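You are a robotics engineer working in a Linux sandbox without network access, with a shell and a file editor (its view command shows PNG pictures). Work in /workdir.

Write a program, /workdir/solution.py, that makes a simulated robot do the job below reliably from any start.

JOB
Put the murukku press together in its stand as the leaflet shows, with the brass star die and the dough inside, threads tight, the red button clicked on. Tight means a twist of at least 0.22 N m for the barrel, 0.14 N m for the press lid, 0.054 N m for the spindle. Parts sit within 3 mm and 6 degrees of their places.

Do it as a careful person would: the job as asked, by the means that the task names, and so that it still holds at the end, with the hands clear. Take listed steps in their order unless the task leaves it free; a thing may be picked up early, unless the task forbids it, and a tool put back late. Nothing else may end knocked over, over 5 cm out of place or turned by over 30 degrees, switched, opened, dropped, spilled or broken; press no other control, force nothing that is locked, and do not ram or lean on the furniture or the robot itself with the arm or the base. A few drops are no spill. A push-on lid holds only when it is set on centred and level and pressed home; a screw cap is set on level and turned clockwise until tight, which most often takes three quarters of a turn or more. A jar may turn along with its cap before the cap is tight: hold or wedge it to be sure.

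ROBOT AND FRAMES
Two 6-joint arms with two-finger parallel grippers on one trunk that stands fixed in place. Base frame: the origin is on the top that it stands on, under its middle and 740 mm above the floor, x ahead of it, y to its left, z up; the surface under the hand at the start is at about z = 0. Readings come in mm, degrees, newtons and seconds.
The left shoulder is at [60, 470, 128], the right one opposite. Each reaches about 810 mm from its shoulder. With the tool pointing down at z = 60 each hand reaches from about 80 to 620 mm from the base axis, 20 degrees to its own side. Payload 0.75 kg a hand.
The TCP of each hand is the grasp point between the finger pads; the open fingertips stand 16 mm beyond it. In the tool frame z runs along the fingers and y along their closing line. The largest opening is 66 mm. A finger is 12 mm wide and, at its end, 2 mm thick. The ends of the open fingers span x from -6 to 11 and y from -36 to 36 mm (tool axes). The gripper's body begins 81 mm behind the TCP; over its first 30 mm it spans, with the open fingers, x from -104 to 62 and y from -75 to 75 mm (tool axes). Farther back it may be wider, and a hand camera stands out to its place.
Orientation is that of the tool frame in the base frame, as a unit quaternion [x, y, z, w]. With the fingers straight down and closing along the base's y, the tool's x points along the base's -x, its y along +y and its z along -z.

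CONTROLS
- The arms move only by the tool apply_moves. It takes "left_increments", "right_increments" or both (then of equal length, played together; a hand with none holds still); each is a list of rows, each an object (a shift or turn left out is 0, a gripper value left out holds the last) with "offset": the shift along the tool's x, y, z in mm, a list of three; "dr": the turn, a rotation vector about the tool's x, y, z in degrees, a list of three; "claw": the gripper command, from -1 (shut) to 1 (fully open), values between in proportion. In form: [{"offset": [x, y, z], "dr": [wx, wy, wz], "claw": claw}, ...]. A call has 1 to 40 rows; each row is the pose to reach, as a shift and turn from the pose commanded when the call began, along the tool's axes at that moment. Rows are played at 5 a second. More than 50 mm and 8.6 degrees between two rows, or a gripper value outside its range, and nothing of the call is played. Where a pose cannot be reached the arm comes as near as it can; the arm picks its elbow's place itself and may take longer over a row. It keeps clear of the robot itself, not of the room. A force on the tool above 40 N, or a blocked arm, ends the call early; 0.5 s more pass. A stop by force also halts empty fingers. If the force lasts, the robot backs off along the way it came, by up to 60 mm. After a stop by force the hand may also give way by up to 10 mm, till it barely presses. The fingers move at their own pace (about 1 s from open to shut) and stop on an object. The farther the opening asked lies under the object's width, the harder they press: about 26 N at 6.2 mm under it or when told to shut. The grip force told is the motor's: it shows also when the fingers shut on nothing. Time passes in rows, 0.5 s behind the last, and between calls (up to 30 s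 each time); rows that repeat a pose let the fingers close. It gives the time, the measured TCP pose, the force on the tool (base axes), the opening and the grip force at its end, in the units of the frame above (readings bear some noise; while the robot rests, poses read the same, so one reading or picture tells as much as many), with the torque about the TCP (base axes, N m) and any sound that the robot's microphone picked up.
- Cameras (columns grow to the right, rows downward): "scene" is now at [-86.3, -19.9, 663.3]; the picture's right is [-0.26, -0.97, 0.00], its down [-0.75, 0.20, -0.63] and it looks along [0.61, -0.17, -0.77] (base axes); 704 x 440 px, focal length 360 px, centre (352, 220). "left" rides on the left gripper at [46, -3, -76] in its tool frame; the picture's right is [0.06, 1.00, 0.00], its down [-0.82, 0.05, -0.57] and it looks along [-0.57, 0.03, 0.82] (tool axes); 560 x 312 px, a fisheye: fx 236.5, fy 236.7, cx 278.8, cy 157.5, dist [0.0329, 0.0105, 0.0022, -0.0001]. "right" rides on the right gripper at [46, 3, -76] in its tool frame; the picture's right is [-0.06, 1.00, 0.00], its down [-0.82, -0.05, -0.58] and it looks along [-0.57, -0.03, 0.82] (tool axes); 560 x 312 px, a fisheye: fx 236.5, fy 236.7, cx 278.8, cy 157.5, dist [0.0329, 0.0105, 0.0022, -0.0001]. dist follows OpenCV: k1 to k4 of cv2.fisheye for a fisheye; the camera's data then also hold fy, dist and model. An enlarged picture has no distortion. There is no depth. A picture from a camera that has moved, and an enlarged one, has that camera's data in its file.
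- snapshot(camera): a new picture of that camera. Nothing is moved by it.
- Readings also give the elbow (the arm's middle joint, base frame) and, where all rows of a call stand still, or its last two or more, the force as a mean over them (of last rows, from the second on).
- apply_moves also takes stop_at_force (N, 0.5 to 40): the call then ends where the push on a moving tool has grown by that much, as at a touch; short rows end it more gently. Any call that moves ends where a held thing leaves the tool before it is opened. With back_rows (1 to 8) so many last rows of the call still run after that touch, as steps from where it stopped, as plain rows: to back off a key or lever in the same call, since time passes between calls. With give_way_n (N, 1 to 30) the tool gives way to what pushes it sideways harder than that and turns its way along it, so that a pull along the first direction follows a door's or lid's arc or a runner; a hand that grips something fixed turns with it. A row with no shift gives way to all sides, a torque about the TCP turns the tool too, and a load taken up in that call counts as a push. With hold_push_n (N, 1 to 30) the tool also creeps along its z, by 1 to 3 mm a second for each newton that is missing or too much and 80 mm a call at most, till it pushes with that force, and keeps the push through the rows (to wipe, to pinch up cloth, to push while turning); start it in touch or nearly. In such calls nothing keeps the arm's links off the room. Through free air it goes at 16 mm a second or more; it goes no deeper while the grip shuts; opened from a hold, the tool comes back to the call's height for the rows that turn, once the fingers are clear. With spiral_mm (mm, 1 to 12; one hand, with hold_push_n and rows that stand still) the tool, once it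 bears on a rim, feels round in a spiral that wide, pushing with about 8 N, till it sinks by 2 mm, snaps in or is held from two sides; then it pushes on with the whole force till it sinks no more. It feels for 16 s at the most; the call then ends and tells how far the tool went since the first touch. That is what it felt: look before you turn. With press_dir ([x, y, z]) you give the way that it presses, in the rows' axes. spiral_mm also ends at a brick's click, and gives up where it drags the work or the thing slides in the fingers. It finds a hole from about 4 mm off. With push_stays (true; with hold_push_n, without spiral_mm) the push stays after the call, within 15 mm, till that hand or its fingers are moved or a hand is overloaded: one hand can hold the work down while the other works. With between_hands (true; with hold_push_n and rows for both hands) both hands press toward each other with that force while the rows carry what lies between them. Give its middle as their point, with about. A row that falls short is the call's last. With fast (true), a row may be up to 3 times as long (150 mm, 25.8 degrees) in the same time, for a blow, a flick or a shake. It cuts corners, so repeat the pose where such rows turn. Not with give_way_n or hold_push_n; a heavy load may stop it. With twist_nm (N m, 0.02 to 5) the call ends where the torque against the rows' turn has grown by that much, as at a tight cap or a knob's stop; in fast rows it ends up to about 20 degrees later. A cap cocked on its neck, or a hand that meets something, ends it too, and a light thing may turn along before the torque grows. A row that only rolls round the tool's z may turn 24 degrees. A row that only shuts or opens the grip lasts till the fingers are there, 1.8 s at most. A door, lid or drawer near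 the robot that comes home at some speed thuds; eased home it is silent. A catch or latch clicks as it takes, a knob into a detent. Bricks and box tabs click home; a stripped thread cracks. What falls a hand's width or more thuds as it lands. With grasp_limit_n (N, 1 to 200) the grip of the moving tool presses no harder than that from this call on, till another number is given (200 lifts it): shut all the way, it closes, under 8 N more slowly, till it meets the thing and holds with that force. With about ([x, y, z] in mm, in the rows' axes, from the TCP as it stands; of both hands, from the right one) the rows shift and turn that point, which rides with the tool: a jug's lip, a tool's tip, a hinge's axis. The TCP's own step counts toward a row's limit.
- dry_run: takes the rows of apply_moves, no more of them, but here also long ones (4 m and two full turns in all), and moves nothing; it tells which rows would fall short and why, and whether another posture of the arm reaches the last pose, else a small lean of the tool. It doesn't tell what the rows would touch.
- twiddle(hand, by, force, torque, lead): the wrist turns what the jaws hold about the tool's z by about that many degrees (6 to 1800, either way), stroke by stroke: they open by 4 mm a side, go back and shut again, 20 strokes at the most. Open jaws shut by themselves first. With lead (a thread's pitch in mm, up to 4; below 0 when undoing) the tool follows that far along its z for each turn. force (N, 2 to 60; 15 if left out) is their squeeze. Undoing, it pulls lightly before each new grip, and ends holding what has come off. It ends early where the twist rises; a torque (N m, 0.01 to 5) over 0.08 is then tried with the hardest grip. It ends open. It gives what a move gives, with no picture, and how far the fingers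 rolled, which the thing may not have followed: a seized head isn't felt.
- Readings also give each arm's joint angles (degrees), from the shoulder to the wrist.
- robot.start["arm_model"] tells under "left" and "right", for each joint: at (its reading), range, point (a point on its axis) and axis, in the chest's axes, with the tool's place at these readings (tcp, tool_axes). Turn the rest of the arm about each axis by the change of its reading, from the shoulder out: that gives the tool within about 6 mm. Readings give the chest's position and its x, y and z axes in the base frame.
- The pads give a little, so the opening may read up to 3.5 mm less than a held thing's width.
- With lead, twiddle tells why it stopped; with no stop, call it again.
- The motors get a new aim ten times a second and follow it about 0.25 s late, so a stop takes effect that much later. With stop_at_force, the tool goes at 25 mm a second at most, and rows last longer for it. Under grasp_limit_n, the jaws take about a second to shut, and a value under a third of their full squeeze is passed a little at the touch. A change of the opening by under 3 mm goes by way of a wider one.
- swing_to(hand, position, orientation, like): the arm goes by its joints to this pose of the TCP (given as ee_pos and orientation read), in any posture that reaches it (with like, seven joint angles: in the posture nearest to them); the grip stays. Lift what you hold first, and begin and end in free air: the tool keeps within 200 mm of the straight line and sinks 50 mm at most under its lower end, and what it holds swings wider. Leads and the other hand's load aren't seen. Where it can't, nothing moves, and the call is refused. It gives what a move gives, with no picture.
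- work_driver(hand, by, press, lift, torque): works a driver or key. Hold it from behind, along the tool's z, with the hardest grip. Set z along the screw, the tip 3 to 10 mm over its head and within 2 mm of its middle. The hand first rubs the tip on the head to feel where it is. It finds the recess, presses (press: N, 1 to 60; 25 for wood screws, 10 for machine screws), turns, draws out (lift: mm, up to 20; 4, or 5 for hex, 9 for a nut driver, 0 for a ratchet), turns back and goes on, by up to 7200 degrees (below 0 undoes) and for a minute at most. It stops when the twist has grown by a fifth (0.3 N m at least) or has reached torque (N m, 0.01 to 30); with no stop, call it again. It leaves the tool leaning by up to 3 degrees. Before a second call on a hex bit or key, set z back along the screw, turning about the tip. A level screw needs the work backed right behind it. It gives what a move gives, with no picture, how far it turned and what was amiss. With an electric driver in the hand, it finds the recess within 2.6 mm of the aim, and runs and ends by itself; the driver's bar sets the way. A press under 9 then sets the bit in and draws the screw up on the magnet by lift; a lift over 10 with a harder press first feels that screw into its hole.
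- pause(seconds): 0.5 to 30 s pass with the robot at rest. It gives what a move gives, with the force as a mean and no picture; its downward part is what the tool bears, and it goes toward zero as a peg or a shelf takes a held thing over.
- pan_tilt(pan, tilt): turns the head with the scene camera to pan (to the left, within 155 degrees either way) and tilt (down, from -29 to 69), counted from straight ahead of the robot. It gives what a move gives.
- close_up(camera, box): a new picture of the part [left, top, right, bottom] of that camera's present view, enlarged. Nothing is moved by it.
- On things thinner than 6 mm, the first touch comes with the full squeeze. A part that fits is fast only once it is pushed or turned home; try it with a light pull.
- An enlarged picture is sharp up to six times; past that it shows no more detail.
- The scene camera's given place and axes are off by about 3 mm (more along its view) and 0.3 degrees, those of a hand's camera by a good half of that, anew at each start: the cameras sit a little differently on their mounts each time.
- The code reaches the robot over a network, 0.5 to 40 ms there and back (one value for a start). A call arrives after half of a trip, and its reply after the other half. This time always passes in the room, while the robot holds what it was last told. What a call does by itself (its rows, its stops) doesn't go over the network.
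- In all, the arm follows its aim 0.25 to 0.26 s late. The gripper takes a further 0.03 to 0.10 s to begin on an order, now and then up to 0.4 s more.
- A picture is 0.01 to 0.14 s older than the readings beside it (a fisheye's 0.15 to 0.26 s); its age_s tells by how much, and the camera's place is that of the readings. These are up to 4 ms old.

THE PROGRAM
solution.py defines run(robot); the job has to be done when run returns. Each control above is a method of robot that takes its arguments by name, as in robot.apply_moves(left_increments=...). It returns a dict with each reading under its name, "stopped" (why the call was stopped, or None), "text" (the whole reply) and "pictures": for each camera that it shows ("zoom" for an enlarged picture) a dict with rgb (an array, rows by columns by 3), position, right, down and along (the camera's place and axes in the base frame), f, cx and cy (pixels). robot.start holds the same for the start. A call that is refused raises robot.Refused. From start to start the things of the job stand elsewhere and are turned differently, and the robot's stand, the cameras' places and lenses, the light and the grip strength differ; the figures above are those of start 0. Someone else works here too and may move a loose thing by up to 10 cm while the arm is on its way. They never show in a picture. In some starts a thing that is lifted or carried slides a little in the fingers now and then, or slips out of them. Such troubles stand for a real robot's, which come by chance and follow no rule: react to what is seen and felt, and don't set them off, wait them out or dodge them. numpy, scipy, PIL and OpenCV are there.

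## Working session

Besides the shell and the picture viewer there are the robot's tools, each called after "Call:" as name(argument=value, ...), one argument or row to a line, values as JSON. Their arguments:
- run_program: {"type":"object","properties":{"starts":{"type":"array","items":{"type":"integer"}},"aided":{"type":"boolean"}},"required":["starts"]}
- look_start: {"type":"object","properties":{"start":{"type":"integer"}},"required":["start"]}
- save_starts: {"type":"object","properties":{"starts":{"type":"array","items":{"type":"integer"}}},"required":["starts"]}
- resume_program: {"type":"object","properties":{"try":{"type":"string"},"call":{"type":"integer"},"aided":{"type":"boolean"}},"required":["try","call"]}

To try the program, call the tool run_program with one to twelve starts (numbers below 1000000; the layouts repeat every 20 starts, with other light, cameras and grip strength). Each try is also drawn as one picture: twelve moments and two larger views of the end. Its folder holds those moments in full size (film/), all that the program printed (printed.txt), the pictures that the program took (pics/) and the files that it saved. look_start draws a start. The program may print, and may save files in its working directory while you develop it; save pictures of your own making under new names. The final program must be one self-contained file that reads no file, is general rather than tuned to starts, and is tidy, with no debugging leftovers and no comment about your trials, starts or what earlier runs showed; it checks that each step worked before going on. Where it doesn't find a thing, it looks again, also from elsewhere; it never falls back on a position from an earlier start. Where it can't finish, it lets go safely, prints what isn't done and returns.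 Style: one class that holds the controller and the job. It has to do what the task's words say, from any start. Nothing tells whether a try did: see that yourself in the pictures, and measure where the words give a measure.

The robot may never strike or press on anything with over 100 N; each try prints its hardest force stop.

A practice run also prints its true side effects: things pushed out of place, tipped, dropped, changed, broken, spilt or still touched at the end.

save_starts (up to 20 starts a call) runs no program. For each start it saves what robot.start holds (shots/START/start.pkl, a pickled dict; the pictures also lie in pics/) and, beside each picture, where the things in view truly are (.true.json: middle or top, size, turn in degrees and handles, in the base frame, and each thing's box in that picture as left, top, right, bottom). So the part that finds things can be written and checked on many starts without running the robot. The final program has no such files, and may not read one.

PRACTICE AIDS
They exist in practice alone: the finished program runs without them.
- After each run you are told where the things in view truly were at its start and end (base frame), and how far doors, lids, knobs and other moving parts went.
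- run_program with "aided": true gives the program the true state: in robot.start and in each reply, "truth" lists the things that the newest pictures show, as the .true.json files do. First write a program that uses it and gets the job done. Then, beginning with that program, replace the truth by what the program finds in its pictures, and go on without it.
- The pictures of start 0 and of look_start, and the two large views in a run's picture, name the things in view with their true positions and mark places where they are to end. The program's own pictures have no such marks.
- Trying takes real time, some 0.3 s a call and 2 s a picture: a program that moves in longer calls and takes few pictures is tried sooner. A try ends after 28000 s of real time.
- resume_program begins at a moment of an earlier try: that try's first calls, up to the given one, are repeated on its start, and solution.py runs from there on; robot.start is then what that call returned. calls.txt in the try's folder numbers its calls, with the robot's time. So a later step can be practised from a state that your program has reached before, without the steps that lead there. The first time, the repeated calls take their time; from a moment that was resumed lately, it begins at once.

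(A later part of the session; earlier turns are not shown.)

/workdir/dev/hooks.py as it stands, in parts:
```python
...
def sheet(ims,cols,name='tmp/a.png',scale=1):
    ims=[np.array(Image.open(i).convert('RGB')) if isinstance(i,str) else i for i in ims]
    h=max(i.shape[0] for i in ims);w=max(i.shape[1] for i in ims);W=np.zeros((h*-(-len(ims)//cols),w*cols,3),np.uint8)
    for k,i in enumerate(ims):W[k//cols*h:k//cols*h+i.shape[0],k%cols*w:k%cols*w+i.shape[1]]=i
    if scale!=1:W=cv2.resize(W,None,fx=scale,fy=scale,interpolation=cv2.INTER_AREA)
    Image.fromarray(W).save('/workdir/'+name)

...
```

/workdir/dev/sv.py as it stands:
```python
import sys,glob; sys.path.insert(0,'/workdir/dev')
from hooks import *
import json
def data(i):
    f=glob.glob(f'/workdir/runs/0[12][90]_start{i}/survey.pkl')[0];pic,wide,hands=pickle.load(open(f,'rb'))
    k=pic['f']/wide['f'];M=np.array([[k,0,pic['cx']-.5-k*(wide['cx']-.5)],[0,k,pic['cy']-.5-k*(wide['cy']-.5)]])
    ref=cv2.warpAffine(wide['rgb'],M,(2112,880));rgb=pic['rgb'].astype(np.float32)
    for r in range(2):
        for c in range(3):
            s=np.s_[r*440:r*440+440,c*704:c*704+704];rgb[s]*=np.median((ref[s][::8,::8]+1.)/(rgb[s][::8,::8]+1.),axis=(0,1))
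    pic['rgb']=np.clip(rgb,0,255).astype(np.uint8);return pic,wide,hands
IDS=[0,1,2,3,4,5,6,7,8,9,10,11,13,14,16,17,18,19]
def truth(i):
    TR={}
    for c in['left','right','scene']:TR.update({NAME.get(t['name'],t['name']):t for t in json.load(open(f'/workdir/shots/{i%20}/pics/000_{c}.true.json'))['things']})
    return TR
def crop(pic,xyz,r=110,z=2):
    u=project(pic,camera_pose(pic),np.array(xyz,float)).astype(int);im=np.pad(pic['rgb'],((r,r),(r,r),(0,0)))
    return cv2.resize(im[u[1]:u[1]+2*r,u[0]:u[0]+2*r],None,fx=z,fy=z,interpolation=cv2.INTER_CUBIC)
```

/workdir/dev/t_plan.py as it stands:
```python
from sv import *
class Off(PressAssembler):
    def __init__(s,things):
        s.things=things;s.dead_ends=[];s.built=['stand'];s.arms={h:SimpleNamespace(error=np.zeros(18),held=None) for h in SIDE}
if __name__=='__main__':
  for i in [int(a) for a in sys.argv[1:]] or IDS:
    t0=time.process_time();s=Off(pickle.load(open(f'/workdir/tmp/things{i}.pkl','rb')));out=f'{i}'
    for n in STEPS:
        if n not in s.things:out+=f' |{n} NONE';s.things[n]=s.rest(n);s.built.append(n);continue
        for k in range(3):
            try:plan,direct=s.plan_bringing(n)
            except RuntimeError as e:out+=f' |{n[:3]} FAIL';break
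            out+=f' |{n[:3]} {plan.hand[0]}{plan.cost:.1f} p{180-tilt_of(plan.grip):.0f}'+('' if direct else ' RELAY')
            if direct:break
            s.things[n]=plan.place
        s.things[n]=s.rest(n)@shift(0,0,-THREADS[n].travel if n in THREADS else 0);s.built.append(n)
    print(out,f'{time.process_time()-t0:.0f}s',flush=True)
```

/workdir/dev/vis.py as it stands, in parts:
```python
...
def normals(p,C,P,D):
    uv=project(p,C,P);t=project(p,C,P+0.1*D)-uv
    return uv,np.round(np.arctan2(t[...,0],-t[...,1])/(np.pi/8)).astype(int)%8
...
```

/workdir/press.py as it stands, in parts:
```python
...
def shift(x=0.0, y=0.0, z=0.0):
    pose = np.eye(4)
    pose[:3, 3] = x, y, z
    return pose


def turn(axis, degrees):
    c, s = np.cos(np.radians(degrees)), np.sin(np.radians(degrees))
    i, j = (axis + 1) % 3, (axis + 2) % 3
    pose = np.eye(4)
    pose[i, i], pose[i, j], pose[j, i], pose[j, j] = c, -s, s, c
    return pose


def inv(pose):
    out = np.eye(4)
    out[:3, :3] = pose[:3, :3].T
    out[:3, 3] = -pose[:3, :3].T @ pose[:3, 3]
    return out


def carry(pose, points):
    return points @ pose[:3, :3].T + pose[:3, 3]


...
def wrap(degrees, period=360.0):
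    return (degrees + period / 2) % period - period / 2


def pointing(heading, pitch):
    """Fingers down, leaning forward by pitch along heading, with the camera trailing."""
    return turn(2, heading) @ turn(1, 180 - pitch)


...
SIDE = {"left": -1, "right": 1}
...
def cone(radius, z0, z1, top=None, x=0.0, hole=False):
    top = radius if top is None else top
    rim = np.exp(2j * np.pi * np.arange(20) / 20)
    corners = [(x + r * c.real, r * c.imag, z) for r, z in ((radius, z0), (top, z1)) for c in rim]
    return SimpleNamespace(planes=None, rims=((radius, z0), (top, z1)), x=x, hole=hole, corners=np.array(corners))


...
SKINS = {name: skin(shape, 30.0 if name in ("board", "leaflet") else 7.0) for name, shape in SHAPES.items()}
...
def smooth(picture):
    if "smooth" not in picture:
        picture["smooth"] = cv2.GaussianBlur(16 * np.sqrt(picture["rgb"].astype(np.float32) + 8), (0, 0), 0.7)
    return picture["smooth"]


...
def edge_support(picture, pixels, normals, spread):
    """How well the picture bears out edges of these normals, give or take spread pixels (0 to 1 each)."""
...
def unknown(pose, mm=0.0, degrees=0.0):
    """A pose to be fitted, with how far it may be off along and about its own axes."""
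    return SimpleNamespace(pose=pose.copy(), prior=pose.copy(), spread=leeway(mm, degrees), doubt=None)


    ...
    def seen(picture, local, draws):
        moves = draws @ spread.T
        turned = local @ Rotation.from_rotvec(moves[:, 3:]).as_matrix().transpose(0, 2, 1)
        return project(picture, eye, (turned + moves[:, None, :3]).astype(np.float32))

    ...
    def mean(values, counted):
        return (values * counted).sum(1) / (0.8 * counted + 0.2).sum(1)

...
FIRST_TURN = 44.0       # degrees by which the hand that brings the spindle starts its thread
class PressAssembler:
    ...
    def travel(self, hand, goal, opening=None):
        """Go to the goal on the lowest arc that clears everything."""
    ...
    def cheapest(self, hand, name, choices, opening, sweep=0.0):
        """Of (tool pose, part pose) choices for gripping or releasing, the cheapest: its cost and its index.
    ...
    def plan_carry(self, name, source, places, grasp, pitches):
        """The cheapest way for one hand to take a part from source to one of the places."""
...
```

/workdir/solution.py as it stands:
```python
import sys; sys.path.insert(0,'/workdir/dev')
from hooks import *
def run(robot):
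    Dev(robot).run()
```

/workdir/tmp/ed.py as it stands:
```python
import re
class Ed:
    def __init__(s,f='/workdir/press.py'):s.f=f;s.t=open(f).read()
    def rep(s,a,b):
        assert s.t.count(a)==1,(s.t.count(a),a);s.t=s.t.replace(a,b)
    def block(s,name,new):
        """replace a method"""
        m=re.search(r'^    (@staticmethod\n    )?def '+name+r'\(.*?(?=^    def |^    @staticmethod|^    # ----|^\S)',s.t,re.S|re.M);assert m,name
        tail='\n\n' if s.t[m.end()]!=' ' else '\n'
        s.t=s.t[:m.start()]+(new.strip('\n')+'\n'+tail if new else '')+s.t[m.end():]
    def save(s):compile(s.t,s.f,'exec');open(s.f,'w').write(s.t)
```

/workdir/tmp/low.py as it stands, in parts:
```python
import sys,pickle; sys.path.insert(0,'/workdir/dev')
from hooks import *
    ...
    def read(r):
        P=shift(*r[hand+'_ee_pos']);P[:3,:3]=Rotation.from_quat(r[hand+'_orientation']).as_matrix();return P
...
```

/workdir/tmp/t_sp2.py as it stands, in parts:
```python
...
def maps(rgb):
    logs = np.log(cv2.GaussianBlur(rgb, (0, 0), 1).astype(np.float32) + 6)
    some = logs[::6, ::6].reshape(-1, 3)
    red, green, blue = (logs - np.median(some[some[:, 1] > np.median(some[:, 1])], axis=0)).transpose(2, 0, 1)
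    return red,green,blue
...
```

```bash
cd /workdir; cat > tmp/e3.py <<'E'
import sys;sys.path.insert(0,'tmp')
from ed import Ed
e=Ed()
e.rep('''cone(11, 14, 28), cone(5.5, 26.3, 28, 7, hole=True), cone(5.5, 9, 26.3, hole=True)],''','''cone(11, 14, 28), cone(5.5, 26.3, 28, 7, hole=True),
            cone(5.5, 9, 26.3, hole=True)],''')
e.rep('''            hit = (z > z0 - ends) & (z < z1 + ends) & (np.hypot(points[..., 0] - solid.x, points[..., 1]) < radius + margin)
''','''            off_axis = np.hypot(points[..., 0] - solid.x, points[..., 1])
            hit = (z > z0 - ends) & (z < z1 + ends) & (off_axis < radius + margin)
''')
e.rep('''        grid = ((pixels + side * normals[:, ::-1] * [1, -1])[:, None] + steps[:, None] * normals[:, None]).astype(np.float32)
        profile = profile + cv2.remap(smooth(picture), grid, None, cv2.INTER_LINEAR, borderMode=cv2.BORDER_REPLICATE) / 3
''','''        grid = (pixels + side * normals[:, ::-1] * [1, -1])[:, None] + steps[:, None] * normals[:, None]
        profile = profile + cv2.remap(smooth(picture), grid.astype(np.float32), None, cv2.INTER_LINEAR,
                                      borderMode=cv2.BORDER_REPLICATE) / 3
''')
e.rep('''            maps.append(cv2.GaussianBlur(cv2.dilate(clear, np.ones((3, 3), np.uint8)) if spread > 2 else clear, (0, 0), 0.8))
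''','''            if spread > 2:
                clear = cv2.dilate(clear, np.ones((3, 3), np.uint8))
            maps.append(cv2.GaussianBlur(clear, (0, 0), 0.8))
''')
e.rep('''        merit = np.mean([edge_support(picture, seen(picture, local, draws), normals, max(2.0, 0.9 * width * scatter)) @ weight
                         for picture,''','''        merit = np.mean([edge_support(picture, seen(picture, local, draws), normals, max(2.0, 0.9 * width * scatter))
                         @ weight for picture,''')
e.rep('''            whole["rgb"][row * height:(row + 1) * height, column * width:(column + 1) * width] = np.minimum(sharp * gain, 255)
''','''            top, left = row * height, column * width
            whole["rgb"][top:top + height, left:left + width] = np.minimum(sharp * gain, 255)
''')
e.rep('''            self.things.update({"spindle": self.things["holder"], "star die": self.things["pedestal"] @ shift(0, 0, 12)})
''','''            self.things["spindle"] = self.things["holder"]
            self.things["star die"] = self.things["pedestal"] @ shift(0, 0, 12)
''')
e.rep('''        _, _, boxes, centres = cv2.connectedComponentsWithStats(cv2.morphologyEx(patches, cv2.MORPH_OPEN, np.ones((3, 3))))
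''','''        patches = cv2.morphologyEx(patches, cv2.MORPH_OPEN, np.ones((3, 3)))
        _, _, boxes, centres = cv2.connectedComponentsWithStats(patches)
''')
e.rep('''        link = unknown(pose @ shift(*middle), (4, 4, 0.1), (0, 0, 8)) if upright else unknown(pose @ shift(*middle), 3, 8)
''','''        link = unknown(pose @ shift(*middle), *(((4, 4, 0.1), (0, 0, 8)) if upright else (3, 8)))
''')
e.rep('''        refuted = sum(other == name and np.abs(carry(place, SKINS[name]).mean(0) - carry(pose, SKINS[name]).mean(0)).max() < 12
''','''        refuted = sum(other == name and np.abs(carry(place, middle) - carry(pose, middle)).max() < 12
''')
e.rep('''            for sides in [[side] for side in grasp.sides] if len(grasp.sides) < 3 or grasp.site[0, 3] else [grasp.sides]:
''','''            for sides in families:
''')
e.rep('''        spare = min(3.0, grasp.site[2, 3] / 3)
''','''        spare = min(3.0, grasp.site[2, 3] / 3)
        families = [[side] for side in grasp.sides] if len(grasp.sides) < 3 or grasp.site[0, 3] else [grasp.sides]
''')
e.rep('''                    setting, k = self.cheapest(hand, name, [(place @ inv(grip), place) for place in places], opening - 8,
                                               FIRST_TURN / 2 * (name == "spindle"))
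''','''                    setting, k = self.cheapest(hand, name, [(place @ inv(grip), place) for place in places],
                                               opening - 8, FIRST_TURN / 2 * (name == "spindle"))
''')
e.rep('''                costs = np.array([self.plan_carry(name, place, places, how.grasp, pitches).cost for place in aside[::2]])
                aside = [place for place, cost in zip(aside[::2], costs) if cost <= costs.min() + 1.5]
            relays = [self.plan_carry(name, source, aside, grasp, range(-60, 61, 10)) for grasp in (how.righting, how.grasp) if grasp]
''','''                costs = [self.plan_carry(name, place, places, how.grasp, pitches).cost for place in aside[::2]]
                aside = [place for place, cost in zip(aside[::2], costs) if cost <= min(costs) + 1.5]
            relays = [self.plan_carry(name, source, aside, grasp, range(-60, 61, 10))
                      for grasp in (how.righting, how.grasp) if grasp]
''')
e.block("park",'''
    def park(self, hand):
        arm = self.arms[hand]
        if not arm.parked:
            self.travel(hand, shift(300, -480 * SIDE[hand], 240) @ pointing(0, 10), opening=None if arm.held else 66)
            arm.parked = True
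''')
e.rep('''            goals = [shift(radius * np.cos(k), radius * np.sin(k), 14 - k / 6) @ place @ turn(2, rock * np.sin(0.37 * k))
                     for k in range(36)]''','''            goals = [shift(radius * np.cos(k), radius * np.sin(k), 14 - k / 6) @ place
                     @ turn(2, rock * np.sin(0.37 * k)) for k in range(36)]''')
e.save()
E
python3 tmp/e3.py;  awk 'length>120{print NR": "length": "$0}' press.py; cat > dev/lint.py <<'E'
import ast,sys,builtins,re
src=open('/workdir/press.py').read();tree=ast.parse(src)
glob={n.id for n in ast.walk(tree) if isinstance(n,ast.Name) and isinstance(n.ctx,ast.Store)}|{n.name for n in ast.walk(tree) if isinstance(n,(ast.FunctionDef,ast.ClassDef))}|{a.arg for a in ast.walk(tree) if isinstance(a,ast.arg)}|{(a.asname or a.name) for n in ast.walk(tree) if isinstance(n,(ast.Import,ast.ImportFrom)) for a in n.names}|{h.name for h in ast.walk(tree) if isinstance(h,ast.ExceptHandler)}
for n in ast.walk(tree):
    if isinstance(n,ast.Name) and n.id not in glob and not hasattr(builtins,n.id):print('undefined',n.id,n.lineno)
for n in ast.walk(tree):
    if isinstance(n,ast.FunctionDef):
        if len(re.findall(r'\b'+n.name+r'\b',src))<2 and n.name!='__init__':print('unused def',n.name)
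        used={x.id for x in ast.walk(n) if isinstance(x,ast.Name) and isinstance(x.ctx,ast.Load)}
        if 'locals' in used:continue
        for x in ast.walk(n):
            nm=x.id if isinstance(x,ast.Name) and isinstance(x.ctx,ast.Store) else x.arg if isinstance(x,ast.arg) else None
            if nm and nm not in used and nm!='_':print('unused',n.name,nm,x.lineno)
for n in tree.body:
    if isinstance(n,ast.Assign):
        for x in ast.walk(n.targets[0]):
            if isinstance(x,ast.Name) and len(re.findall(r'\b'+x.id+r'\b',src))<2:print('unused const',x.id)
meths={n.name for n in ast.walk(tree) if isinstance(n,ast.FunctionDef)}|{n.attr for n in ast.walk(tree) if isinstance(n,ast.Attribute) and isinstance(n.ctx,ast.Store)}
for n in ast.walk(tree):
    if isinstance(n,ast.Attribute) and isinstance(n.value,ast.Name) and n.value.id=='self' and n.attr not in meths:print('no attr',n.attr,n.lineno)
for k,l in enumerate(src.split('\n')):
    if len(l)>120:print('long',k+1)
E
python3 dev/lint.py; python3 dev/t_plan.py 14; cat dev/t_all.py
```

```text
unused def wrap
unused screw arm 1564
14 |cup l3.7 p10 |sta l2.9 p10 |bar l2.1 p20 |dou r1.4 p20 |pis r3.5 p20 |lid r3.4 p20 |spi r2.3 p30 |cra r3.0 p30 |but r2.8 p30 14s
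"""survey on all first overviews: prints only what is off"""
from t_survey import *
import re
def sets():
    for i in IDS:yield f'old{i}',i,(lambda i=i:data(i)[0])
    for f in sorted(glob.glob('/workdir/runs/0[2-9]*/v001s.pkl')):
        i=int(re.findall(r'start(\d+)',f)[0]);yield f.split('/')[3][1:].replace('start',''),i,(lambda f=f:pickle.load(open(f,'rb')))
if __name__=='__main__':
  part,of=int(sys.argv[1]),int(sys.argv[2]);only=[int(a) for a in sys.argv[3:]]
  for k,(tag,i,get) in enumerate(s for s in sets() if not only or s[1]%20 in only):
    if k%of!=part:continue
    t0=time.process_time();s=Off();p=get();T=truth(i)
    cam=s.find_board(p);s.find_parts(p,cam);d=centre('stand',s.things['stand'])-T['stand']['centre']
    out=f'{tag} L{i%20}'
    for n in STEPS:
        P=s.things.get(n)
        if P is None:out+=f' |{n} NONE';continue
        if n not in T:continue
        e=np.linalg.norm(centre(n,P)-d-T[n]["centre"]);bad=e>9 or abs(tilt_of(P)-T[n]['tilt'])>7
        if bad or T[n]['tilt']>2 or s.m[n]<.6 and n!='spindle':out+=f' |{"BAD "*bool(bad)}{n} {s.m[n]:.2f} e{e:.0f} t{tilt_of(P):.0f}/{T[n]["tilt"]}'
    print(out,f'{time.process_time()-t0:.0f}s',flush=True)
```

```bash
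cd /workdir; python3 - <<'E'
import sys;sys.path.insert(0,'tmp')
from ed import Ed
e=Ed()
e.rep('''def wrap(degrees, period=360.0):
    return (degrees + period / 2) % period - period / 2


''','')
e.rep("arm, clear = self.arms[hand], SKINS[name][:, 2].max()","clear = SKINS[name][:, 2].max()")
e.save()
E
echo "def wrap(d,p=360.):return (d+p/2)%p-p/2" >> dev/hooks.py; python3 dev/lint.py; python3 dev/t_all.py 0 20; cp press.py solution.py; cp press.py dev/press_v7.py
```

```text
old0 L0 |crank 0.46 e6 t93/87 30s
21_5 L5 9s
24_26 L6 |lid 0.55 e0 t0/0 26s
25_80 L0 |crank 0.45 e5 t87/87 26s
```

Call:
run_program(
  starts=[100,101,102,103,104,105,106,107,108,109,110],
  aided=false,
)

```text
start 100: the program ran to its end; ended at 1294 s after 692 calls; force stops 1, the hardest at 51 N; side effects: none; picture: runs/026_start100/film.png
truly, at the start (base frame, mm): die cup middle [280.0, 38.0, 24.0], turned -2.0 degrees; star die middle [425.0, 280.0, 26.0], turned -90.0 degrees; dough roll middle [395.0, -282.0, 42.0], turned 179.0 degrees; piston middle [196.0, -62.0, 28.0], turned 110.0 degrees; press crank middle [175.0, -263.0, 18.0], turned 122.0 degrees; barrel middle [352.0, 218.0, 60.0], turned 50.0 degrees; press lid middle [331.0, -203.0, 26.0], turned 109.0 degrees; spindle middle [415.0, -220.0, 59.0], turned -90.0 degrees; end button middle [295.0, -67.0, 20.0], turned 25.0 degrees; iron stand middle [395.0, 30.0, 26.0], turned -90.0 degrees; press board middle [460.0, 30.0, 19.0], turned -90.0 degrees; ribbon die middle [425.0, 200.0, 26.0], turned -90.0 degrees; leaflet middle [628.0, 230.0, 145.0], turned -90.0 degrees; sev die middle [425.0, 360.0, 26.0], turned -90.0 degrees
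truly, at the end (base frame, mm): die cup middle [395.0, 30.0, 42.0], turned -33.0 degrees; press crank middle [409.0, 0.0, 238.0], turned -65.0 degrees; barrel middle [395.0, 30.0, 93.0], turned 28.0 degrees; press lid middle [395.0, 30.0, 145.0], turned -96.0 degrees; spindle middle [395.0, 30.0, 190.0], turned -65.0 degrees; end button middle [395.0, 30.0, 235.0], turned 46.0 degrees; sev die middle [425.0, 360.0, 26.0], turned -90.0 degrees; ribbon die middle [425.0, 200.0, 26.0], turned -90.0 degrees; leaflet middle [628.0, 230.0, 145.0], turned -90.0 degrees
the piston has slipped
the right arm was stopped in row 1 (right hand): the force on the tool passed its limit at 51 N (the readings are from after the stop); the commanded pose is now the measured one
The press is put together.

start 101: the program ran to its end; ended at 1044 s after 597 calls; force stops 0; side effects: none; picture: runs/026_start101/film.png
truly, at the start (base frame, mm): die cup middle [184.0, 182.0, 21.0], turned 152.0 degrees; star die middle [425.0, 330.0, 26.0], turned -90.0 degrees; dough roll middle [212.0, 73.0, 42.0], turned 2.0 degrees; piston middle [373.0, -61.0, 28.0], turned 46.0 degrees; press crank middle [534.0, -247.0, 36.0], turned -108.0 degrees; barrel middle [336.0, 333.0, 60.0], turned -81.0 degrees; press lid middle [451.0, -33.0, 26.0], turned 89.0 degrees; spindle middle [415.0, -170.0, 59.0], turned -90.0 degrees; end button middle [505.0, -313.0, 20.0], turned 81.0 degrees; iron stand middle [395.0, 80.0, 26.0], turned -90.0 degrees; press board middle [460.0, 80.0, 19.0], turned -90.0 degrees; ribbon die middle [425.0, 250.0, 26.0], turned -90.0 degrees; leaflet middle [628.0, 280.0, 145.0], turned -90.0 degrees; sev die middle [425.0, 410.0, 26.0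], turned -90.0 degrees
truly, at the end (base frame, mm): die cup middle [395.0, 80.0, 42.0], turned -153.0 degrees; press crank middle [413.0, 52.0, 238.0], turned -57.0 degrees; barrel middle [395.0, 80.0, 93.0], turned -125.0 degrees; press lid middle [395.0, 80.0, 145.0], turned 83.0 degrees; spindle middle [395.0, 80.0, 190.0], turned -58.0 degrees; end button middle [395.0, 80.0, 235.0], turned 44.0 degrees; sev die middle [425.0, 410.0, 26.0], turned -90.0 degrees; ribbon die middle [425.0, 250.0, 26.0], turned -90.0 degrees; leaflet middle [628.0, 280.0, 145.0], turned -90.0 degrees
The press is put together.

start 102: the program ran to its end; ended at 1126 s after 639 calls; force stops 0; side effects: none; picture: runs/026_start102/film.png
truly, at the start (base frame, mm): die cup middle [200.0, 101.0, 24.0], turned 13.0 degrees; star die middle [425.0, 330.0, 26.0], turned -90.0 degrees; dough roll middle [376.0, -311.0, 42.0], turned -88.0 degrees; piston middle [182.0, -8.0, 23.0], turned -144.0 degrees; press crank middle [438.0, -327.0, 36.0], turned 91.0 degrees; barrel middle [260.0, 329.0, 60.0], turned -172.0 degrees; press lid middle [196.0, -156.0, 26.0], turned 47.0 degrees; spindle middle [415.0, -170.0, 59.0], turned -90.0 degrees; end button middle [314.0, -243.0, 20.0], turned -106.0 degrees; sev die middle [425.0, 410.0, 26.0], turned -90.0 degrees; ribbon die middle [425.0, 250.0, 26.0], turned -90.0 degrees; leaflet middle [628.0, 280.0, 145.0], turned -90.0 degrees; iron stand middle [395.0, 80.0, 26.0], turned -90.0 degrees
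truly, at the end (base frame, mm): die cup middle [395.0, 80.0, 42.0], turned 27.0 degrees; press crank middle [409.0, 49.0, 238.0], turned -66.0 degrees; barrel middle [395.0, 80.0, 93.0], turned 154.0 degrees; press lid middle [395.0, 80.0, 145.0], turned 89.0 degrees; spindle middle [395.0, 80.0, 190.0], turned -66.0 degrees; end button middle [395.0, 79.0, 235.0], turned -170.0 degrees; sev die middle [425.0, 410.0, 26.0], turned -90.0 degrees; ribbon die middle [425.0, 250.0, 26.0], turned -90.0 degrees; leaflet middle [628.0, 280.0, 145.0], turned -90.0 degrees
The press is put together.

start 103: the program ran to its end; ended at 993 s after 572 calls; force stops 0; side effects: none; picture: runs/026_start103/film.png
truly, at the start (base frame, mm): die cup middle [327.0, -86.0, 26.0], turned -96.0 degrees; star die middle [425.0, 330.0, 26.0], turned -90.0 degrees; dough roll middle [525.0, -110.0, 42.0], turned 55.0 degrees; piston middle [219.0, -46.0, 28.0], turned -164.0 degrees; press crank middle [220.0, -213.0, 36.0], turned -80.0 degrees; barrel middle [348.0, 338.0, 60.0], turned -107.0 degrees; press lid middle [355.0, -318.0, 26.0], turned -20.0 degrees; spindle middle [415.0, -170.0, 59.0], turned -90.0 degrees; end button middle [424.0, -330.0, 20.0], turned -40.0 degrees; sev die middle [425.0, 410.0, 26.0], turned -90.0 degrees; ribbon die middle [425.0, 250.0, 26.0], turned -90.0 degrees; leaflet middle [628.0, 280.0, 145.0], turned -90.0 degrees; iron stand middle [395.0, 80.0, 26.0], turned -90.0 degrees; press board middle [460.0, 80.0, 19.0], turned -90.0 degrees
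truly, at the end (base frame, mm): die cup middle [395.0, 80.0, 42.0], turned -93.0 degrees; press crank middle [415.0, 54.0, 238.0], turned -53.0 degrees; barrel middle [395.0, 80.0, 93.0], turned -143.0 degrees; press lid middle [395.0, 80.0, 145.0], turned -35.0 degrees; spindle middle [395.0, 80.0, 190.0], turned -53.0 degrees; end button middle [395.0, 80.0, 235.0], turned 77.0 degrees; sev die middle [425.0, 410.0, 26.0], turned -90.0 degrees; ribbon die middle [425.0, 250.0, 26.0], turned -90.0 degrees; leaflet middle [628.0, 280.0, 145.0], turned -90.0 degrees
The press is put together.

start 104: the program ran to its end; ended at 1101 s after 644 calls; force stops 0; side effects: none; picture: runs/026_start104/film.png
truly, at the start (base frame, mm): die cup middle [268.0, 230.0, 24.0], turned 168.0 degrees; star die middle [425.0, 330.0, 26.0], turned -90.0 degrees; dough roll middle [286.0, 142.0, 42.0], turned -142.0 degrees; piston middle [267.0, -92.0, 30.0], turned 33.0 degrees; press crank middle [364.0, -78.0, 36.0], turned -96.0 degrees; barrel middle [265.0, 388.0, 60.0], turned -144.0 degrees; press lid middle [385.0, -357.0, 26.0], turned 101.0 degrees; spindle middle [415.0, -170.0, 59.0], turned -90.0 degrees; end button middle [464.0, -194.0, 20.0], turned 175.0 degrees; iron stand middle [395.0, 80.0, 26.0], turned -90.0 degrees; press board middle [460.0, 80.0, 19.0], turned -90.0 degrees; ribbon die middle [425.0, 250.0, 26.0], turned -90.0 degrees; leaflet middle [628.0, 280.0, 145.0], turned -90.0 degrees; sev die middle [425.0, 410.0, 26.0], turned -90.0 degrees
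truly, at the end (base frame, mm): die cup middle [395.0, 80.0, 42.0], turned 148.0 degrees; press crank middle [411.0, 51.0, 238.0], turned -61.0 degrees; barrel middle [395.0, 80.0, 93.0], turned 173.0 degrees; press lid middle [395.0, 80.0, 145.0], turned 111.0 degrees; spindle middle [395.0, 80.0, 190.0], turned -61.0 degrees; end button middle [395.0, 80.0, 235.0], turned 115.0 degrees; sev die middle [425.0, 410.0, 26.0], turned -90.0 degrees; ribbon die middle [425.0, 250.0, 26.0], turned -90.0 degrees; leaflet middle [628.0, 280.0, 145.0], turned -90.0 degrees
The press is put together.

start 105: the program ran to its end; ended at 1074 s after 615 calls; force stops 0; side effects: none; picture: runs/026_start105/film.png
truly, at the start (base frame, mm): die cup middle [204.0, 14.0, 24.0], turned -179.0 degrees; star die middle [425.0, 330.0, 26.0], turned -90.0 degrees; dough roll middle [222.0, -140.0, 42.0], turned 58.0 degrees; piston middle [472.0, -348.0, 28.0], turned 84.0 degrees; press crank middle [513.0, -133.0, 36.0], turned 71.0 degrees; barrel middle [321.0, 400.0, 60.0], turned 14.0 degrees; press lid middle [525.0, 11.0, 26.0], turned -50.0 degrees; spindle middle [415.0, -170.0, 59.0], turned -90.0 degrees; end button middle [294.0, 14.0, 20.0], turned 63.0 degrees; iron stand middle [395.0, 80.0, 26.0], turned -90.0 degrees; press board middle [460.0, 80.0, 19.0], turned -90.0 degrees; ribbon die middle [425.0, 250.0, 26.0], turned -90.0 degrees; leaflet middle [628.0, 280.0, 145.0], turned -90.0 degrees; sev die middle [425.0, 410.0, 26.0], turned -90.0 degrees
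truly, at the end (base frame, mm): die cup middle [395.0, 80.0, 42.0], turned -153.0 degrees; press crank middle [416.0, 55.0, 238.0], turned -49.0 degrees; barrel middle [395.0, 80.0, 93.0], turned -30.0 degrees; press lid middle [395.0, 80.0, 145.0], turned -63.0 degrees; spindle middle [395.0, 80.0, 190.0], turned -49.0 degrees; end button middle [395.0, 80.0, 235.0], turned 84.0 degrees; sev die middle [425.0, 410.0, 26.0], turned -90.0 degrees; ribbon die middle [425.0, 250.0, 26.0], turned -90.0 degrees; leaflet middle [628.0, 280.0, 145.0], turned -90.0 degrees
The press is put together.

start 106: the program ran to its end; ended at 1206 s after 677 calls; force stops 0; side effects: none; picture: runs/026_start106/film.png
truly, at the start (base frame, mm): die cup middle [344.0, 296.0, 24.0], turned -146.0 degrees; star die middle [425.0, 280.0, 26.0], turned -90.0 degrees; dough roll middle [478.0, -129.0, 42.0], turned -131.0 degrees; piston middle [199.0, 23.0, 28.0], turned -176.0 degrees; press crank middle [292.0, -191.0, 36.0], turned -19.0 degrees; barrel middle [227.0, 124.0, 60.0], turned -178.0 degrees; press lid middle [226.0, -49.0, 26.0], turned 159.0 degrees; spindle middle [415.0, -220.0, 59.0], turned -90.0 degrees; end button middle [209.0, -143.0, 20.0], turned -14.0 degrees; iron stand middle [395.0, 30.0, 26.0], turned -90.0 degrees; ribbon die middle [425.0, 200.0, 26.0], turned -90.0 degrees; press board middle [460.0, 30.0, 19.0], turned -90.0 degrees; leaflet middle [628.0, 230.0, 145.0], turned -90.0 degrees; sev die middle [425.0, 360.0, 26.0], turned -90.0 degrees
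truly, at the end (base frame, mm): die cup middle [395.0, 30.0, 42.0], turned -153.0 degrees; press crank middle [397.0, -3.0, 238.0], turned -86.0 degrees; barrel middle [395.0, 30.0, 93.0], turned -176.0 degrees; press lid middle [395.0, 30.0, 145.0], turned -162.0 degrees; spindle middle [395.0, 30.0, 190.0], turned -85.0 degrees; end button middle [395.0, 30.0, 235.0], turned 4.0 degrees; sev die middle [425.0, 360.0, 26.0], turned -90.0 degrees; ribbon die middle [425.0, 200.0, 26.0], turned -90.0 degrees; leaflet middle [628.0, 230.0, 145.0], turned -90.0 degrees
The press is put together.

start 107: the program ran to its end; ended at 1160 s after 641 calls; force stops 0; side effects: none; picture: runs/026_start107/film.png
truly, at the start (base frame, mm): die cup middle [219.0, 33.0, 24.0], turned 70.0 degrees; star die middle [425.0, 330.0, 26.0], turned -90.0 degrees; dough roll middle [197.0, 195.0, 42.0], turned 176.0 degrees; piston middle [247.0, -248.0, 28.0], turned -35.0 degrees; press crank middle [403.0, -219.0, 36.0], turned 177.0 degrees; barrel middle [339.0, 303.0, 60.0], turned -103.0 degrees; press lid middle [204.0, -116.0, 26.0], turned -129.0 degrees; spindle middle [415.0, -170.0, 59.0], turned -90.0 degrees; end button middle [301.0, -29.0, 22.0], turned 35.0 degrees; iron stand middle [395.0, 80.0, 26.0], turned -90.0 degrees; press board middle [460.0, 80.0, 19.0], turned -90.0 degrees; ribbon die middle [425.0, 250.0, 26.0], turned -90.0 degrees; leaflet middle [628.0, 280.0, 145.0], turned -90.0 degrees; sev die middle [425.0, 410.0, 26.0], turned -90.0 degrees
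truly, at the end (base frame, mm): die cup middle [395.0, 80.0, 42.0], turned 88.0 degrees; press crank middle [411.0, 51.0, 238.0], turned -62.0 degrees; barrel middle [395.0, 80.0, 93.0], turned -139.0 degrees; press lid middle [395.0, 80.0, 145.0], turned -100.0 degrees; spindle middle [395.0, 80.0, 190.0], turned -62.0 degrees; end button middle [395.0, 80.0, 235.0], turned 53.0 degrees; sev die middle [425.0, 410.0, 26.0], turned -90.0 degrees; ribbon die middle [425.0, 250.0, 26.0], turned -90.0 degrees; leaflet middle [628.0, 280.0, 145.0], turned -90.0 degrees
the cup is not where it was
The press is put together.

start 108: the program ran to its end; ended at 1158 s after 649 calls; force stops 0; side effects: none; picture: runs/026_start108/film.png
truly, at the start (base frame, mm): die cup middle [205.0, 208.0, 24.0], turned 135.0 degrees; star die middle [425.0, 280.0, 26.0], turned -90.0 degrees; dough roll middle [219.0, -198.0, 42.0], turned 53.0 degrees; piston middle [272.0, -322.0, 28.0], turned -147.0 degrees; press crank middle [539.0, -94.0, 36.0], turned 104.0 degrees; barrel middle [331.0, 273.0, 60.0], turned -81.0 degrees; press lid middle [440.0, -388.0, 26.0], turned -39.0 degrees; spindle middle [415.0, -220.0, 59.0], turned -90.0 degrees; end button middle [365.0, -133.0, 20.0], turned -58.0 degrees; iron stand middle [395.0, 30.0, 26.0], turned -90.0 degrees; ribbon die middle [425.0, 200.0, 26.0], turned -90.0 degrees; press board middle [460.0, 30.0, 19.0], turned -90.0 degrees; leaflet middle [628.0, 230.0, 145.0], turned -90.0 degrees; sev die middle [425.0, 360.0, 26.0], turned -90.0 degrees
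truly, at the end (base frame, mm): die cup middle [395.0, 30.0, 42.0], turned 147.0 degrees; press crank middle [420.0, 8.0, 238.0], turned -41.0 degrees; barrel middle [395.0, 30.0, 93.0], turned -103.0 degrees; press lid middle [395.0, 30.0, 145.0], turned 3.0 degrees; spindle middle [395.0, 30.0, 190.0], turned -41.0 degrees; end button middle [395.0, 30.0, 235.0], turned -37.0 degrees; sev die middle [425.0, 360.0, 26.0], turned -90.0 degrees; ribbon die middle [425.0, 200.0, 26.0], turned -90.0 degrees; leaflet middle [628.0, 230.0, 145.0], turned -90.0 degrees
The press is put together.

start 109: the program ran to its end; ended at 1104 s after 613 calls; force stops 0; side effects: none; picture: runs/026_start109/film.png
truly, at the start (base frame, mm): die cup middle [244.0, 167.0, 24.0], turned 94.0 degrees; star die middle [425.0, 330.0, 26.0], turned -90.0 degrees; dough roll middle [507.0, -246.0, 42.0], turned -151.0 degrees; piston middle [359.0, -80.0, 28.0], turned 5.0 degrees; press crank middle [487.0, -58.0, 36.0], turned 89.0 degrees; barrel middle [303.0, 391.0, 60.0], turned 70.0 degrees; press lid middle [208.0, -194.0, 26.0], turned 81.0 degrees; spindle middle [415.0, -170.0, 59.0], turned -90.0 degrees; end button middle [240.0, 6.0, 20.0], turned -104.0 degrees; iron stand middle [395.0, 80.0, 26.0], turned -90.0 degrees; press board middle [460.0, 80.0, 19.0], turned -90.0 degrees; ribbon die middle [425.0, 250.0, 26.0], turned -90.0 degrees; sev die middle [425.0, 410.0, 26.0], turned -90.0 degrees; leaflet middle [628.0, 280.0, 145.0], turned -90.0 degrees
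truly, at the end (base frame, mm): die cup middle [395.0, 80.0, 42.0], turned 87.0 degrees; press crank middle [410.0, 50.0, 238.0], turned -63.0 degrees; barrel middle [395.0, 80.0, 93.0], turned 30.0 degrees; press lid middle [395.0, 80.0, 145.0], turned 106.0 degrees; spindle middle [395.0, 80.0, 190.0], turned -63.0 degrees; end button middle [395.0, 80.0, 235.0], turned -90.0 degrees; sev die middle [425.0, 410.0, 26.0], turned -90.0 degrees; ribbon die middle [425.0, 250.0, 26.0], turned -90.0 degrees; leaflet middle [628.0, 280.0, 145.0], turned -90.0 degrees
The press is put together.

start 110: the program ran to its end; ended at 1071 s after 631 calls; force stops 0; side effects: none; picture: runs/026_start110/film.png
truly, at the start (base frame, mm): die cup middle [196.0, 163.0, 24.0], turned 74.0 degrees; star die middle [425.0, 330.0, 26.0], turned -90.0 degrees; dough roll middle [260.0, -21.0, 42.0], turned -158.0 degrees; piston middle [239.0, -249.0, 28.0], turned -88.0 degrees; press crank middle [467.0, -204.0, 36.0], turned 81.0 degrees; barrel middle [331.0, 340.0, 60.0], turned -56.0 degrees; press lid middle [293.0, -159.0, 26.0], turned -179.0 degrees; spindle middle [415.0, -170.0, 59.0], turned -90.0 degrees; end button middle [199.0, -136.0, 20.0], turned -123.0 degrees; iron stand middle [395.0, 80.0, 26.0], turned -90.0 degrees; press board middle [460.0, 80.0, 19.0], turned -90.0 degrees; ribbon die middle [425.0, 250.0, 26.0], turned -90.0 degrees; leaflet middle [628.0, 280.0, 145.0], turned -90.0 degrees; sev die middle [425.0, 410.0, 26.0], turned -90.0 degrees
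truly, at the end (base frame, mm): die cup middle [395.0, 80.0, 42.0], turned 87.0 degrees; press crank middle [413.0, 51.0, 238.0], turned -58.0 degrees; barrel middle [395.0, 80.0, 93.0], turned -91.0 degrees; press lid middle [395.0, 80.0, 145.0], turned -142.0 degrees; spindle middle [395.0, 80.0, 190.0], turned -58.0 degrees; end button middle [395.0, 80.0, 235.0], turned -95.0 degrees; sev die middle [425.0, 410.0, 26.0], turned -90.0 degrees; ribbon die middle [425.0, 250.0, 26.0], turned -90.0 degrees; leaflet middle [628.0, 280.0, 145.0], turned -90.0 degrees
The press is put together.
```

```bash
cd /workdir; ls runs/026_start100; ls runs/026_start100/pics | wc -l; head -c 1500 runs/026_start100/calls.txt; grep -n -i "stop\|heard" runs/026_start100/calls.txt | cut -c1-200 | head -20
```

```text
calls.txt
film
film.png
pics
printed.txt
solution.py
372
1 5.2 s apply_moves
2 10.1 s apply_moves
3 10.1 s close_up
4 15.3 s apply_moves
5 15.3 s close_up
6 17.7 s pan_tilt
7 17.8 s snapshot
8 17.8 s close_up
9 17.9 s close_up
10 18.0 s close_up
11 18.1 s close_up
12 18.1 s close_up
13 18.2 s close_up
14 44.9 s pause
15 46.0 s pause
16 46.0 s snapshot
17 48.2 s pause
18 48.3 s snapshot
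19 57.6 s apply_moves
20 58.6 s pause
21 58.7 s snapshot
22 60.7 s close_up
23 63.3 s apply_moves
24 64.3 s pause
25 64.4 s close_up
26 68.1 s apply_moves
27 69.1 s pause
28 70.2 s pause
29 70.2 s close_up
30 72.7 s apply_moves
31 73.9 s apply_moves
32 77.1 s apply_moves
33 78.2 s pause
34 78.3 s snapshot
35 78.9 s close_up
36 82.8 s apply_moves
37 83.6 s apply_moves
38 84.6 s pause
39 84.7 s close_up
40 86.9 s apply_moves
41 88.0 s apply_moves
42 89.1 s pause
43 89.1 s close_up
44 92.7 s apply_moves
45 94.0 s apply_moves
46 95.0 s pause
47 96.1 s pause
48 96.2 s snapshot
49 97.4 s close_up
50 105.7 s apply_moves
51 106.7 s pause
52 106.8 s snapshot
53 107.4 s close_up
54 109.6 s apply_moves
55 110.7 s pause
56 111.7 s pause
57 111.8 s close_up
58 114.6 s apply_moves
59 115.6 s pause
60 115.6 s close_up
61 117.7 s apply_moves
62 118.8 s apply_moves
63 123.7 s apply_moves
64 124.7 s pause
65 124.8 s snapshot
66 126.2 s close_up
67 131.2 s apply_moves
68 131.9 s apply_moves
69 132.7 s apply_moves
70 133.8 s pause
71 133.8 s close_up
72 137.0 s apply_moves
73 138.3 s apply_moves
74 139.4 s pause
75 140.4 s pause
76 141.5 s pause
77 141.5 s snapshot
78 1
```

View /workdir/runs/026_start100/film.png

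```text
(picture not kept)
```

```bash
cd /workdir; ls runs/026_start100/pics | grep png | tr '\n' ' '; echo; cat runs/026_start100/pics/$(ls runs/026_start100/pics | grep json | sed -n 100p); sed -n 555,625p runs/026_start100/calls.txt | tr '\n' ';'
```

```text
000_left.png 000_right.png 000_scene.png 004_zoom.png 007_zoom.png 009_scene.png 010_zoom.png 011_zoom.png 012_zoom.png 013_zoom.png 014_zoom.png 015_zoom.png 019_left.png 021_right.png 025_left.png 026_zoom.png 030_zoom.png 035_zoom.png 041_left.png 042_zoom.png 047_zoom.png 052_zoom.png 058_left.png 059_zoom.png 063_left.png 064_zoom.png 069_zoom.png 072_zoom.png 079_left.png 080_zoom.png 086_zoom.png 093_left.png 094_zoom.png 098_left.png 099_zoom.png 102_zoom.png 106_zoom.png 112_left.png 113_zoom.png 120_zoom.png 124_zoom.png 132_left.png 133_zoom.png 137_left.png 138_zoom.png 142_zoom.png 148_zoom.png 155_zoom.png 161_zoom.png 169_zoom.png 176_zoom.png 183_zoom.png 199_left.png 200_zoom.png 207_right.png 208_zoom.png 211_zoom.png 214_zoom.png 220_right.png 221_zoom.png 228_zoom.png 231_zoom.png 234_zoom.png 238_zoom.png 242_zoom.png 245_zoom.png 250_right.png 251_zoom.png 256_left.png 257_zoom.png 261_zoom.png 264_zoom.png 273_scene.png 274_zoom.png 275_zoom.png 276_zoom.png 277_zoom.png 278_zoom.png 279_zoom.png 283_left.png 284_zoom.png 288_zoom.png 291_zoom.png 296_left.png 297_zoom.png 301_zoom.png 306_zoom.png 309_zoom.png 313_left.png 314_zoom.png 320_right.png 321_zoom.png 324_zoom.png 327_zoom.png 333_right.png 334_zoom.png 339_zoom.png 344_zoom.png 348_zoom.png 357_right.png 358_zoom.png 365_left.png 366_zoom.png 369_zoom.png 374_zoom.png 380_zoom.png 384_zoom.png 391_zoom.png 398_zoom.png 404_zoom.png 412_zoom.png 419_zoom.png 423_zoom.png 429_zoom.png 434_zoom.png 441_zoom.png 445_zoom.png 459_left.png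 460_zoom.png 465_right.png 466_zoom.png 469_zoom.png 473_zoom.png 479_right.png 480_zoom.png 485_zoom.png 494_zoom.png 498_zoom.png 507_right.png 508_zoom.png 514_left.png 515_zoom.png 519_zoom.png 524_zoom.png 530_zoom.png 536_zoom.png 542_zoom.png 548_zoom.png 555_zoom.png 561_zoom.png 567_zoom.png 574_zoom.png 586_left.png 587_zoom.png 593_right.png 594_zoom.png 598_zoom.png 601_zoom.png 604_zoom.png 610_right.png 611_zoom.png 614_zoom.png 617_zoom.png 621_zoom.png 625_zoom.png 631_right.png 634_right.png 641_right.png 642_zoom.png 647_left.png 648_zoom.png 652_zoom.png 656_zoom.png 662_left.png 663_zoom.png 669_zoom.png 672_zoom.png 681_zoom.png 684_zoom.png 688_zoom.png 692_zoom.png 699_left.png 700_zoom.png 703_left.png 704_zoom.png 708_zoom.png 711_zoom.png 714_zoom.png 717_zoom.png 720_zoom.png 725_left.png 726_zoom.png 731_zoom.png 735_zoom.png 741_left.png 742_zoom.png 
{"position": [344.6, -38.9, 273.4], "right": [-0.8036, 0.5951, 0.0056], "down": [0.3371, 0.4475, 0.8284], "along": [0.4905, 0.6676, -0.5602], "f": 236.5, "cx": 278.8, "cy": 157.5, "fy": 236.7, "dist": [0.0329, 0.0105, 0.0022, -0.0001], "model": "fisheye", "age_s": 0.171}555 1078.0 s apply_moves;556 1079.0 s apply_moves;557 1080.3 s apply_moves;558 1096.5 s apply_moves;559 1097.6 s pause;560 1097.7 s snapshot;561 1098.2 s close_up;562 1100.1 s apply_moves;563 1101.1 s pause;564 1101.2 s close_up;565 1104.2 s apply_moves;566 1105.2 s pause;567 1105.3 s close_up;568 1106.9 s apply_moves;569 1108.0 s pause;570 1109.0 s pause;571 1109.0 s close_up;572 1110.4 s apply_moves;573 1111.5 s pause;574 1112.5 s pause;575 1112.6 s close_up;576 1115.3 s apply_moves;577 1116.4 s apply_moves;578 1125.2 s apply_moves;579 1126.2 s pause;580 1126.2 s snapshot;581 1128.5 s apply_moves;582 1129.5 s pause;583 1129.5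 s snapshot;584 1131.4 s apply_moves;585 1132.6 s apply_moves;586 1133.8 s apply_moves;587 1134.7 s apply_moves;588 1136.1 s apply_moves;589 1137.1 s pause;590 1137.2 s snapshot;591 1137.8 s close_up;592 1145.3 s apply_moves;593 1151.5 s apply_moves;594 1159.1 s apply_moves;595 1160.2 s pause;596 1160.2 s snapshot;597 1161.2 s close_up;598 1163.3 s apply_moves;599 1164.3 s pause;600 1165.4 s pause;601 1165.4 s close_up;602 1167.4 s apply_moves;603 1168.5 s pause;604 1169.5 s pause;605 1169.6 s close_up;606 1172.7 s apply_moves;607 1173.8 s apply_moves;608 1179.2 s apply_moves;609 1180.3 s pause;610 1180.3 s snapshot;611 1180.8 s close_up;612 1183.8 s apply_moves;613 1184.6 s apply_moves;614 1185.3 s apply_moves;615 1186.3 s pause;616 1187.4 s pause;617 1187.5 s close_up;618 1190.0 s apply_moves;619 1191.0 s pause;620 1191.0 s close_up;621 1193.0 s apply_moves;622 1193.7 s apply_moves;623 1194.5 s apply_moves;624 1195.2 s apply_moves;625 1196.0 s apply_moves;
```

```bash
cd /workdir; cat > dev/pics.py <<'E'
import sys,glob; sys.path.insert(0,'/workdir/dev')
from hooks import *
d='/workdir/runs/'+sys.argv[1].replace('_','_start');a,b=int(sys.argv[4]),int(sys.argv[5]);ims=[]
for f in sorted(glob.glob(d+'/pics/*.png')):
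    n=int(f.split('/')[-1].split('_')[0])
    if a<=n<=b:
        im=np.array(Image.open(f).convert('RGB'));k=560/max(im.shape);im=cv2.resize(im,None,fx=k,fy=k);cv2.putText(im,f.split('/')[-1][:-4],(5,30),0,1,(255,0,0),2);ims.append(im)
sheet(ims,int(sys.argv[2]),scale=float(sys.argv[3]))
E
python3 dev/pics.py 026_100 4 0.75 593 642
```

```text
(no output)
```

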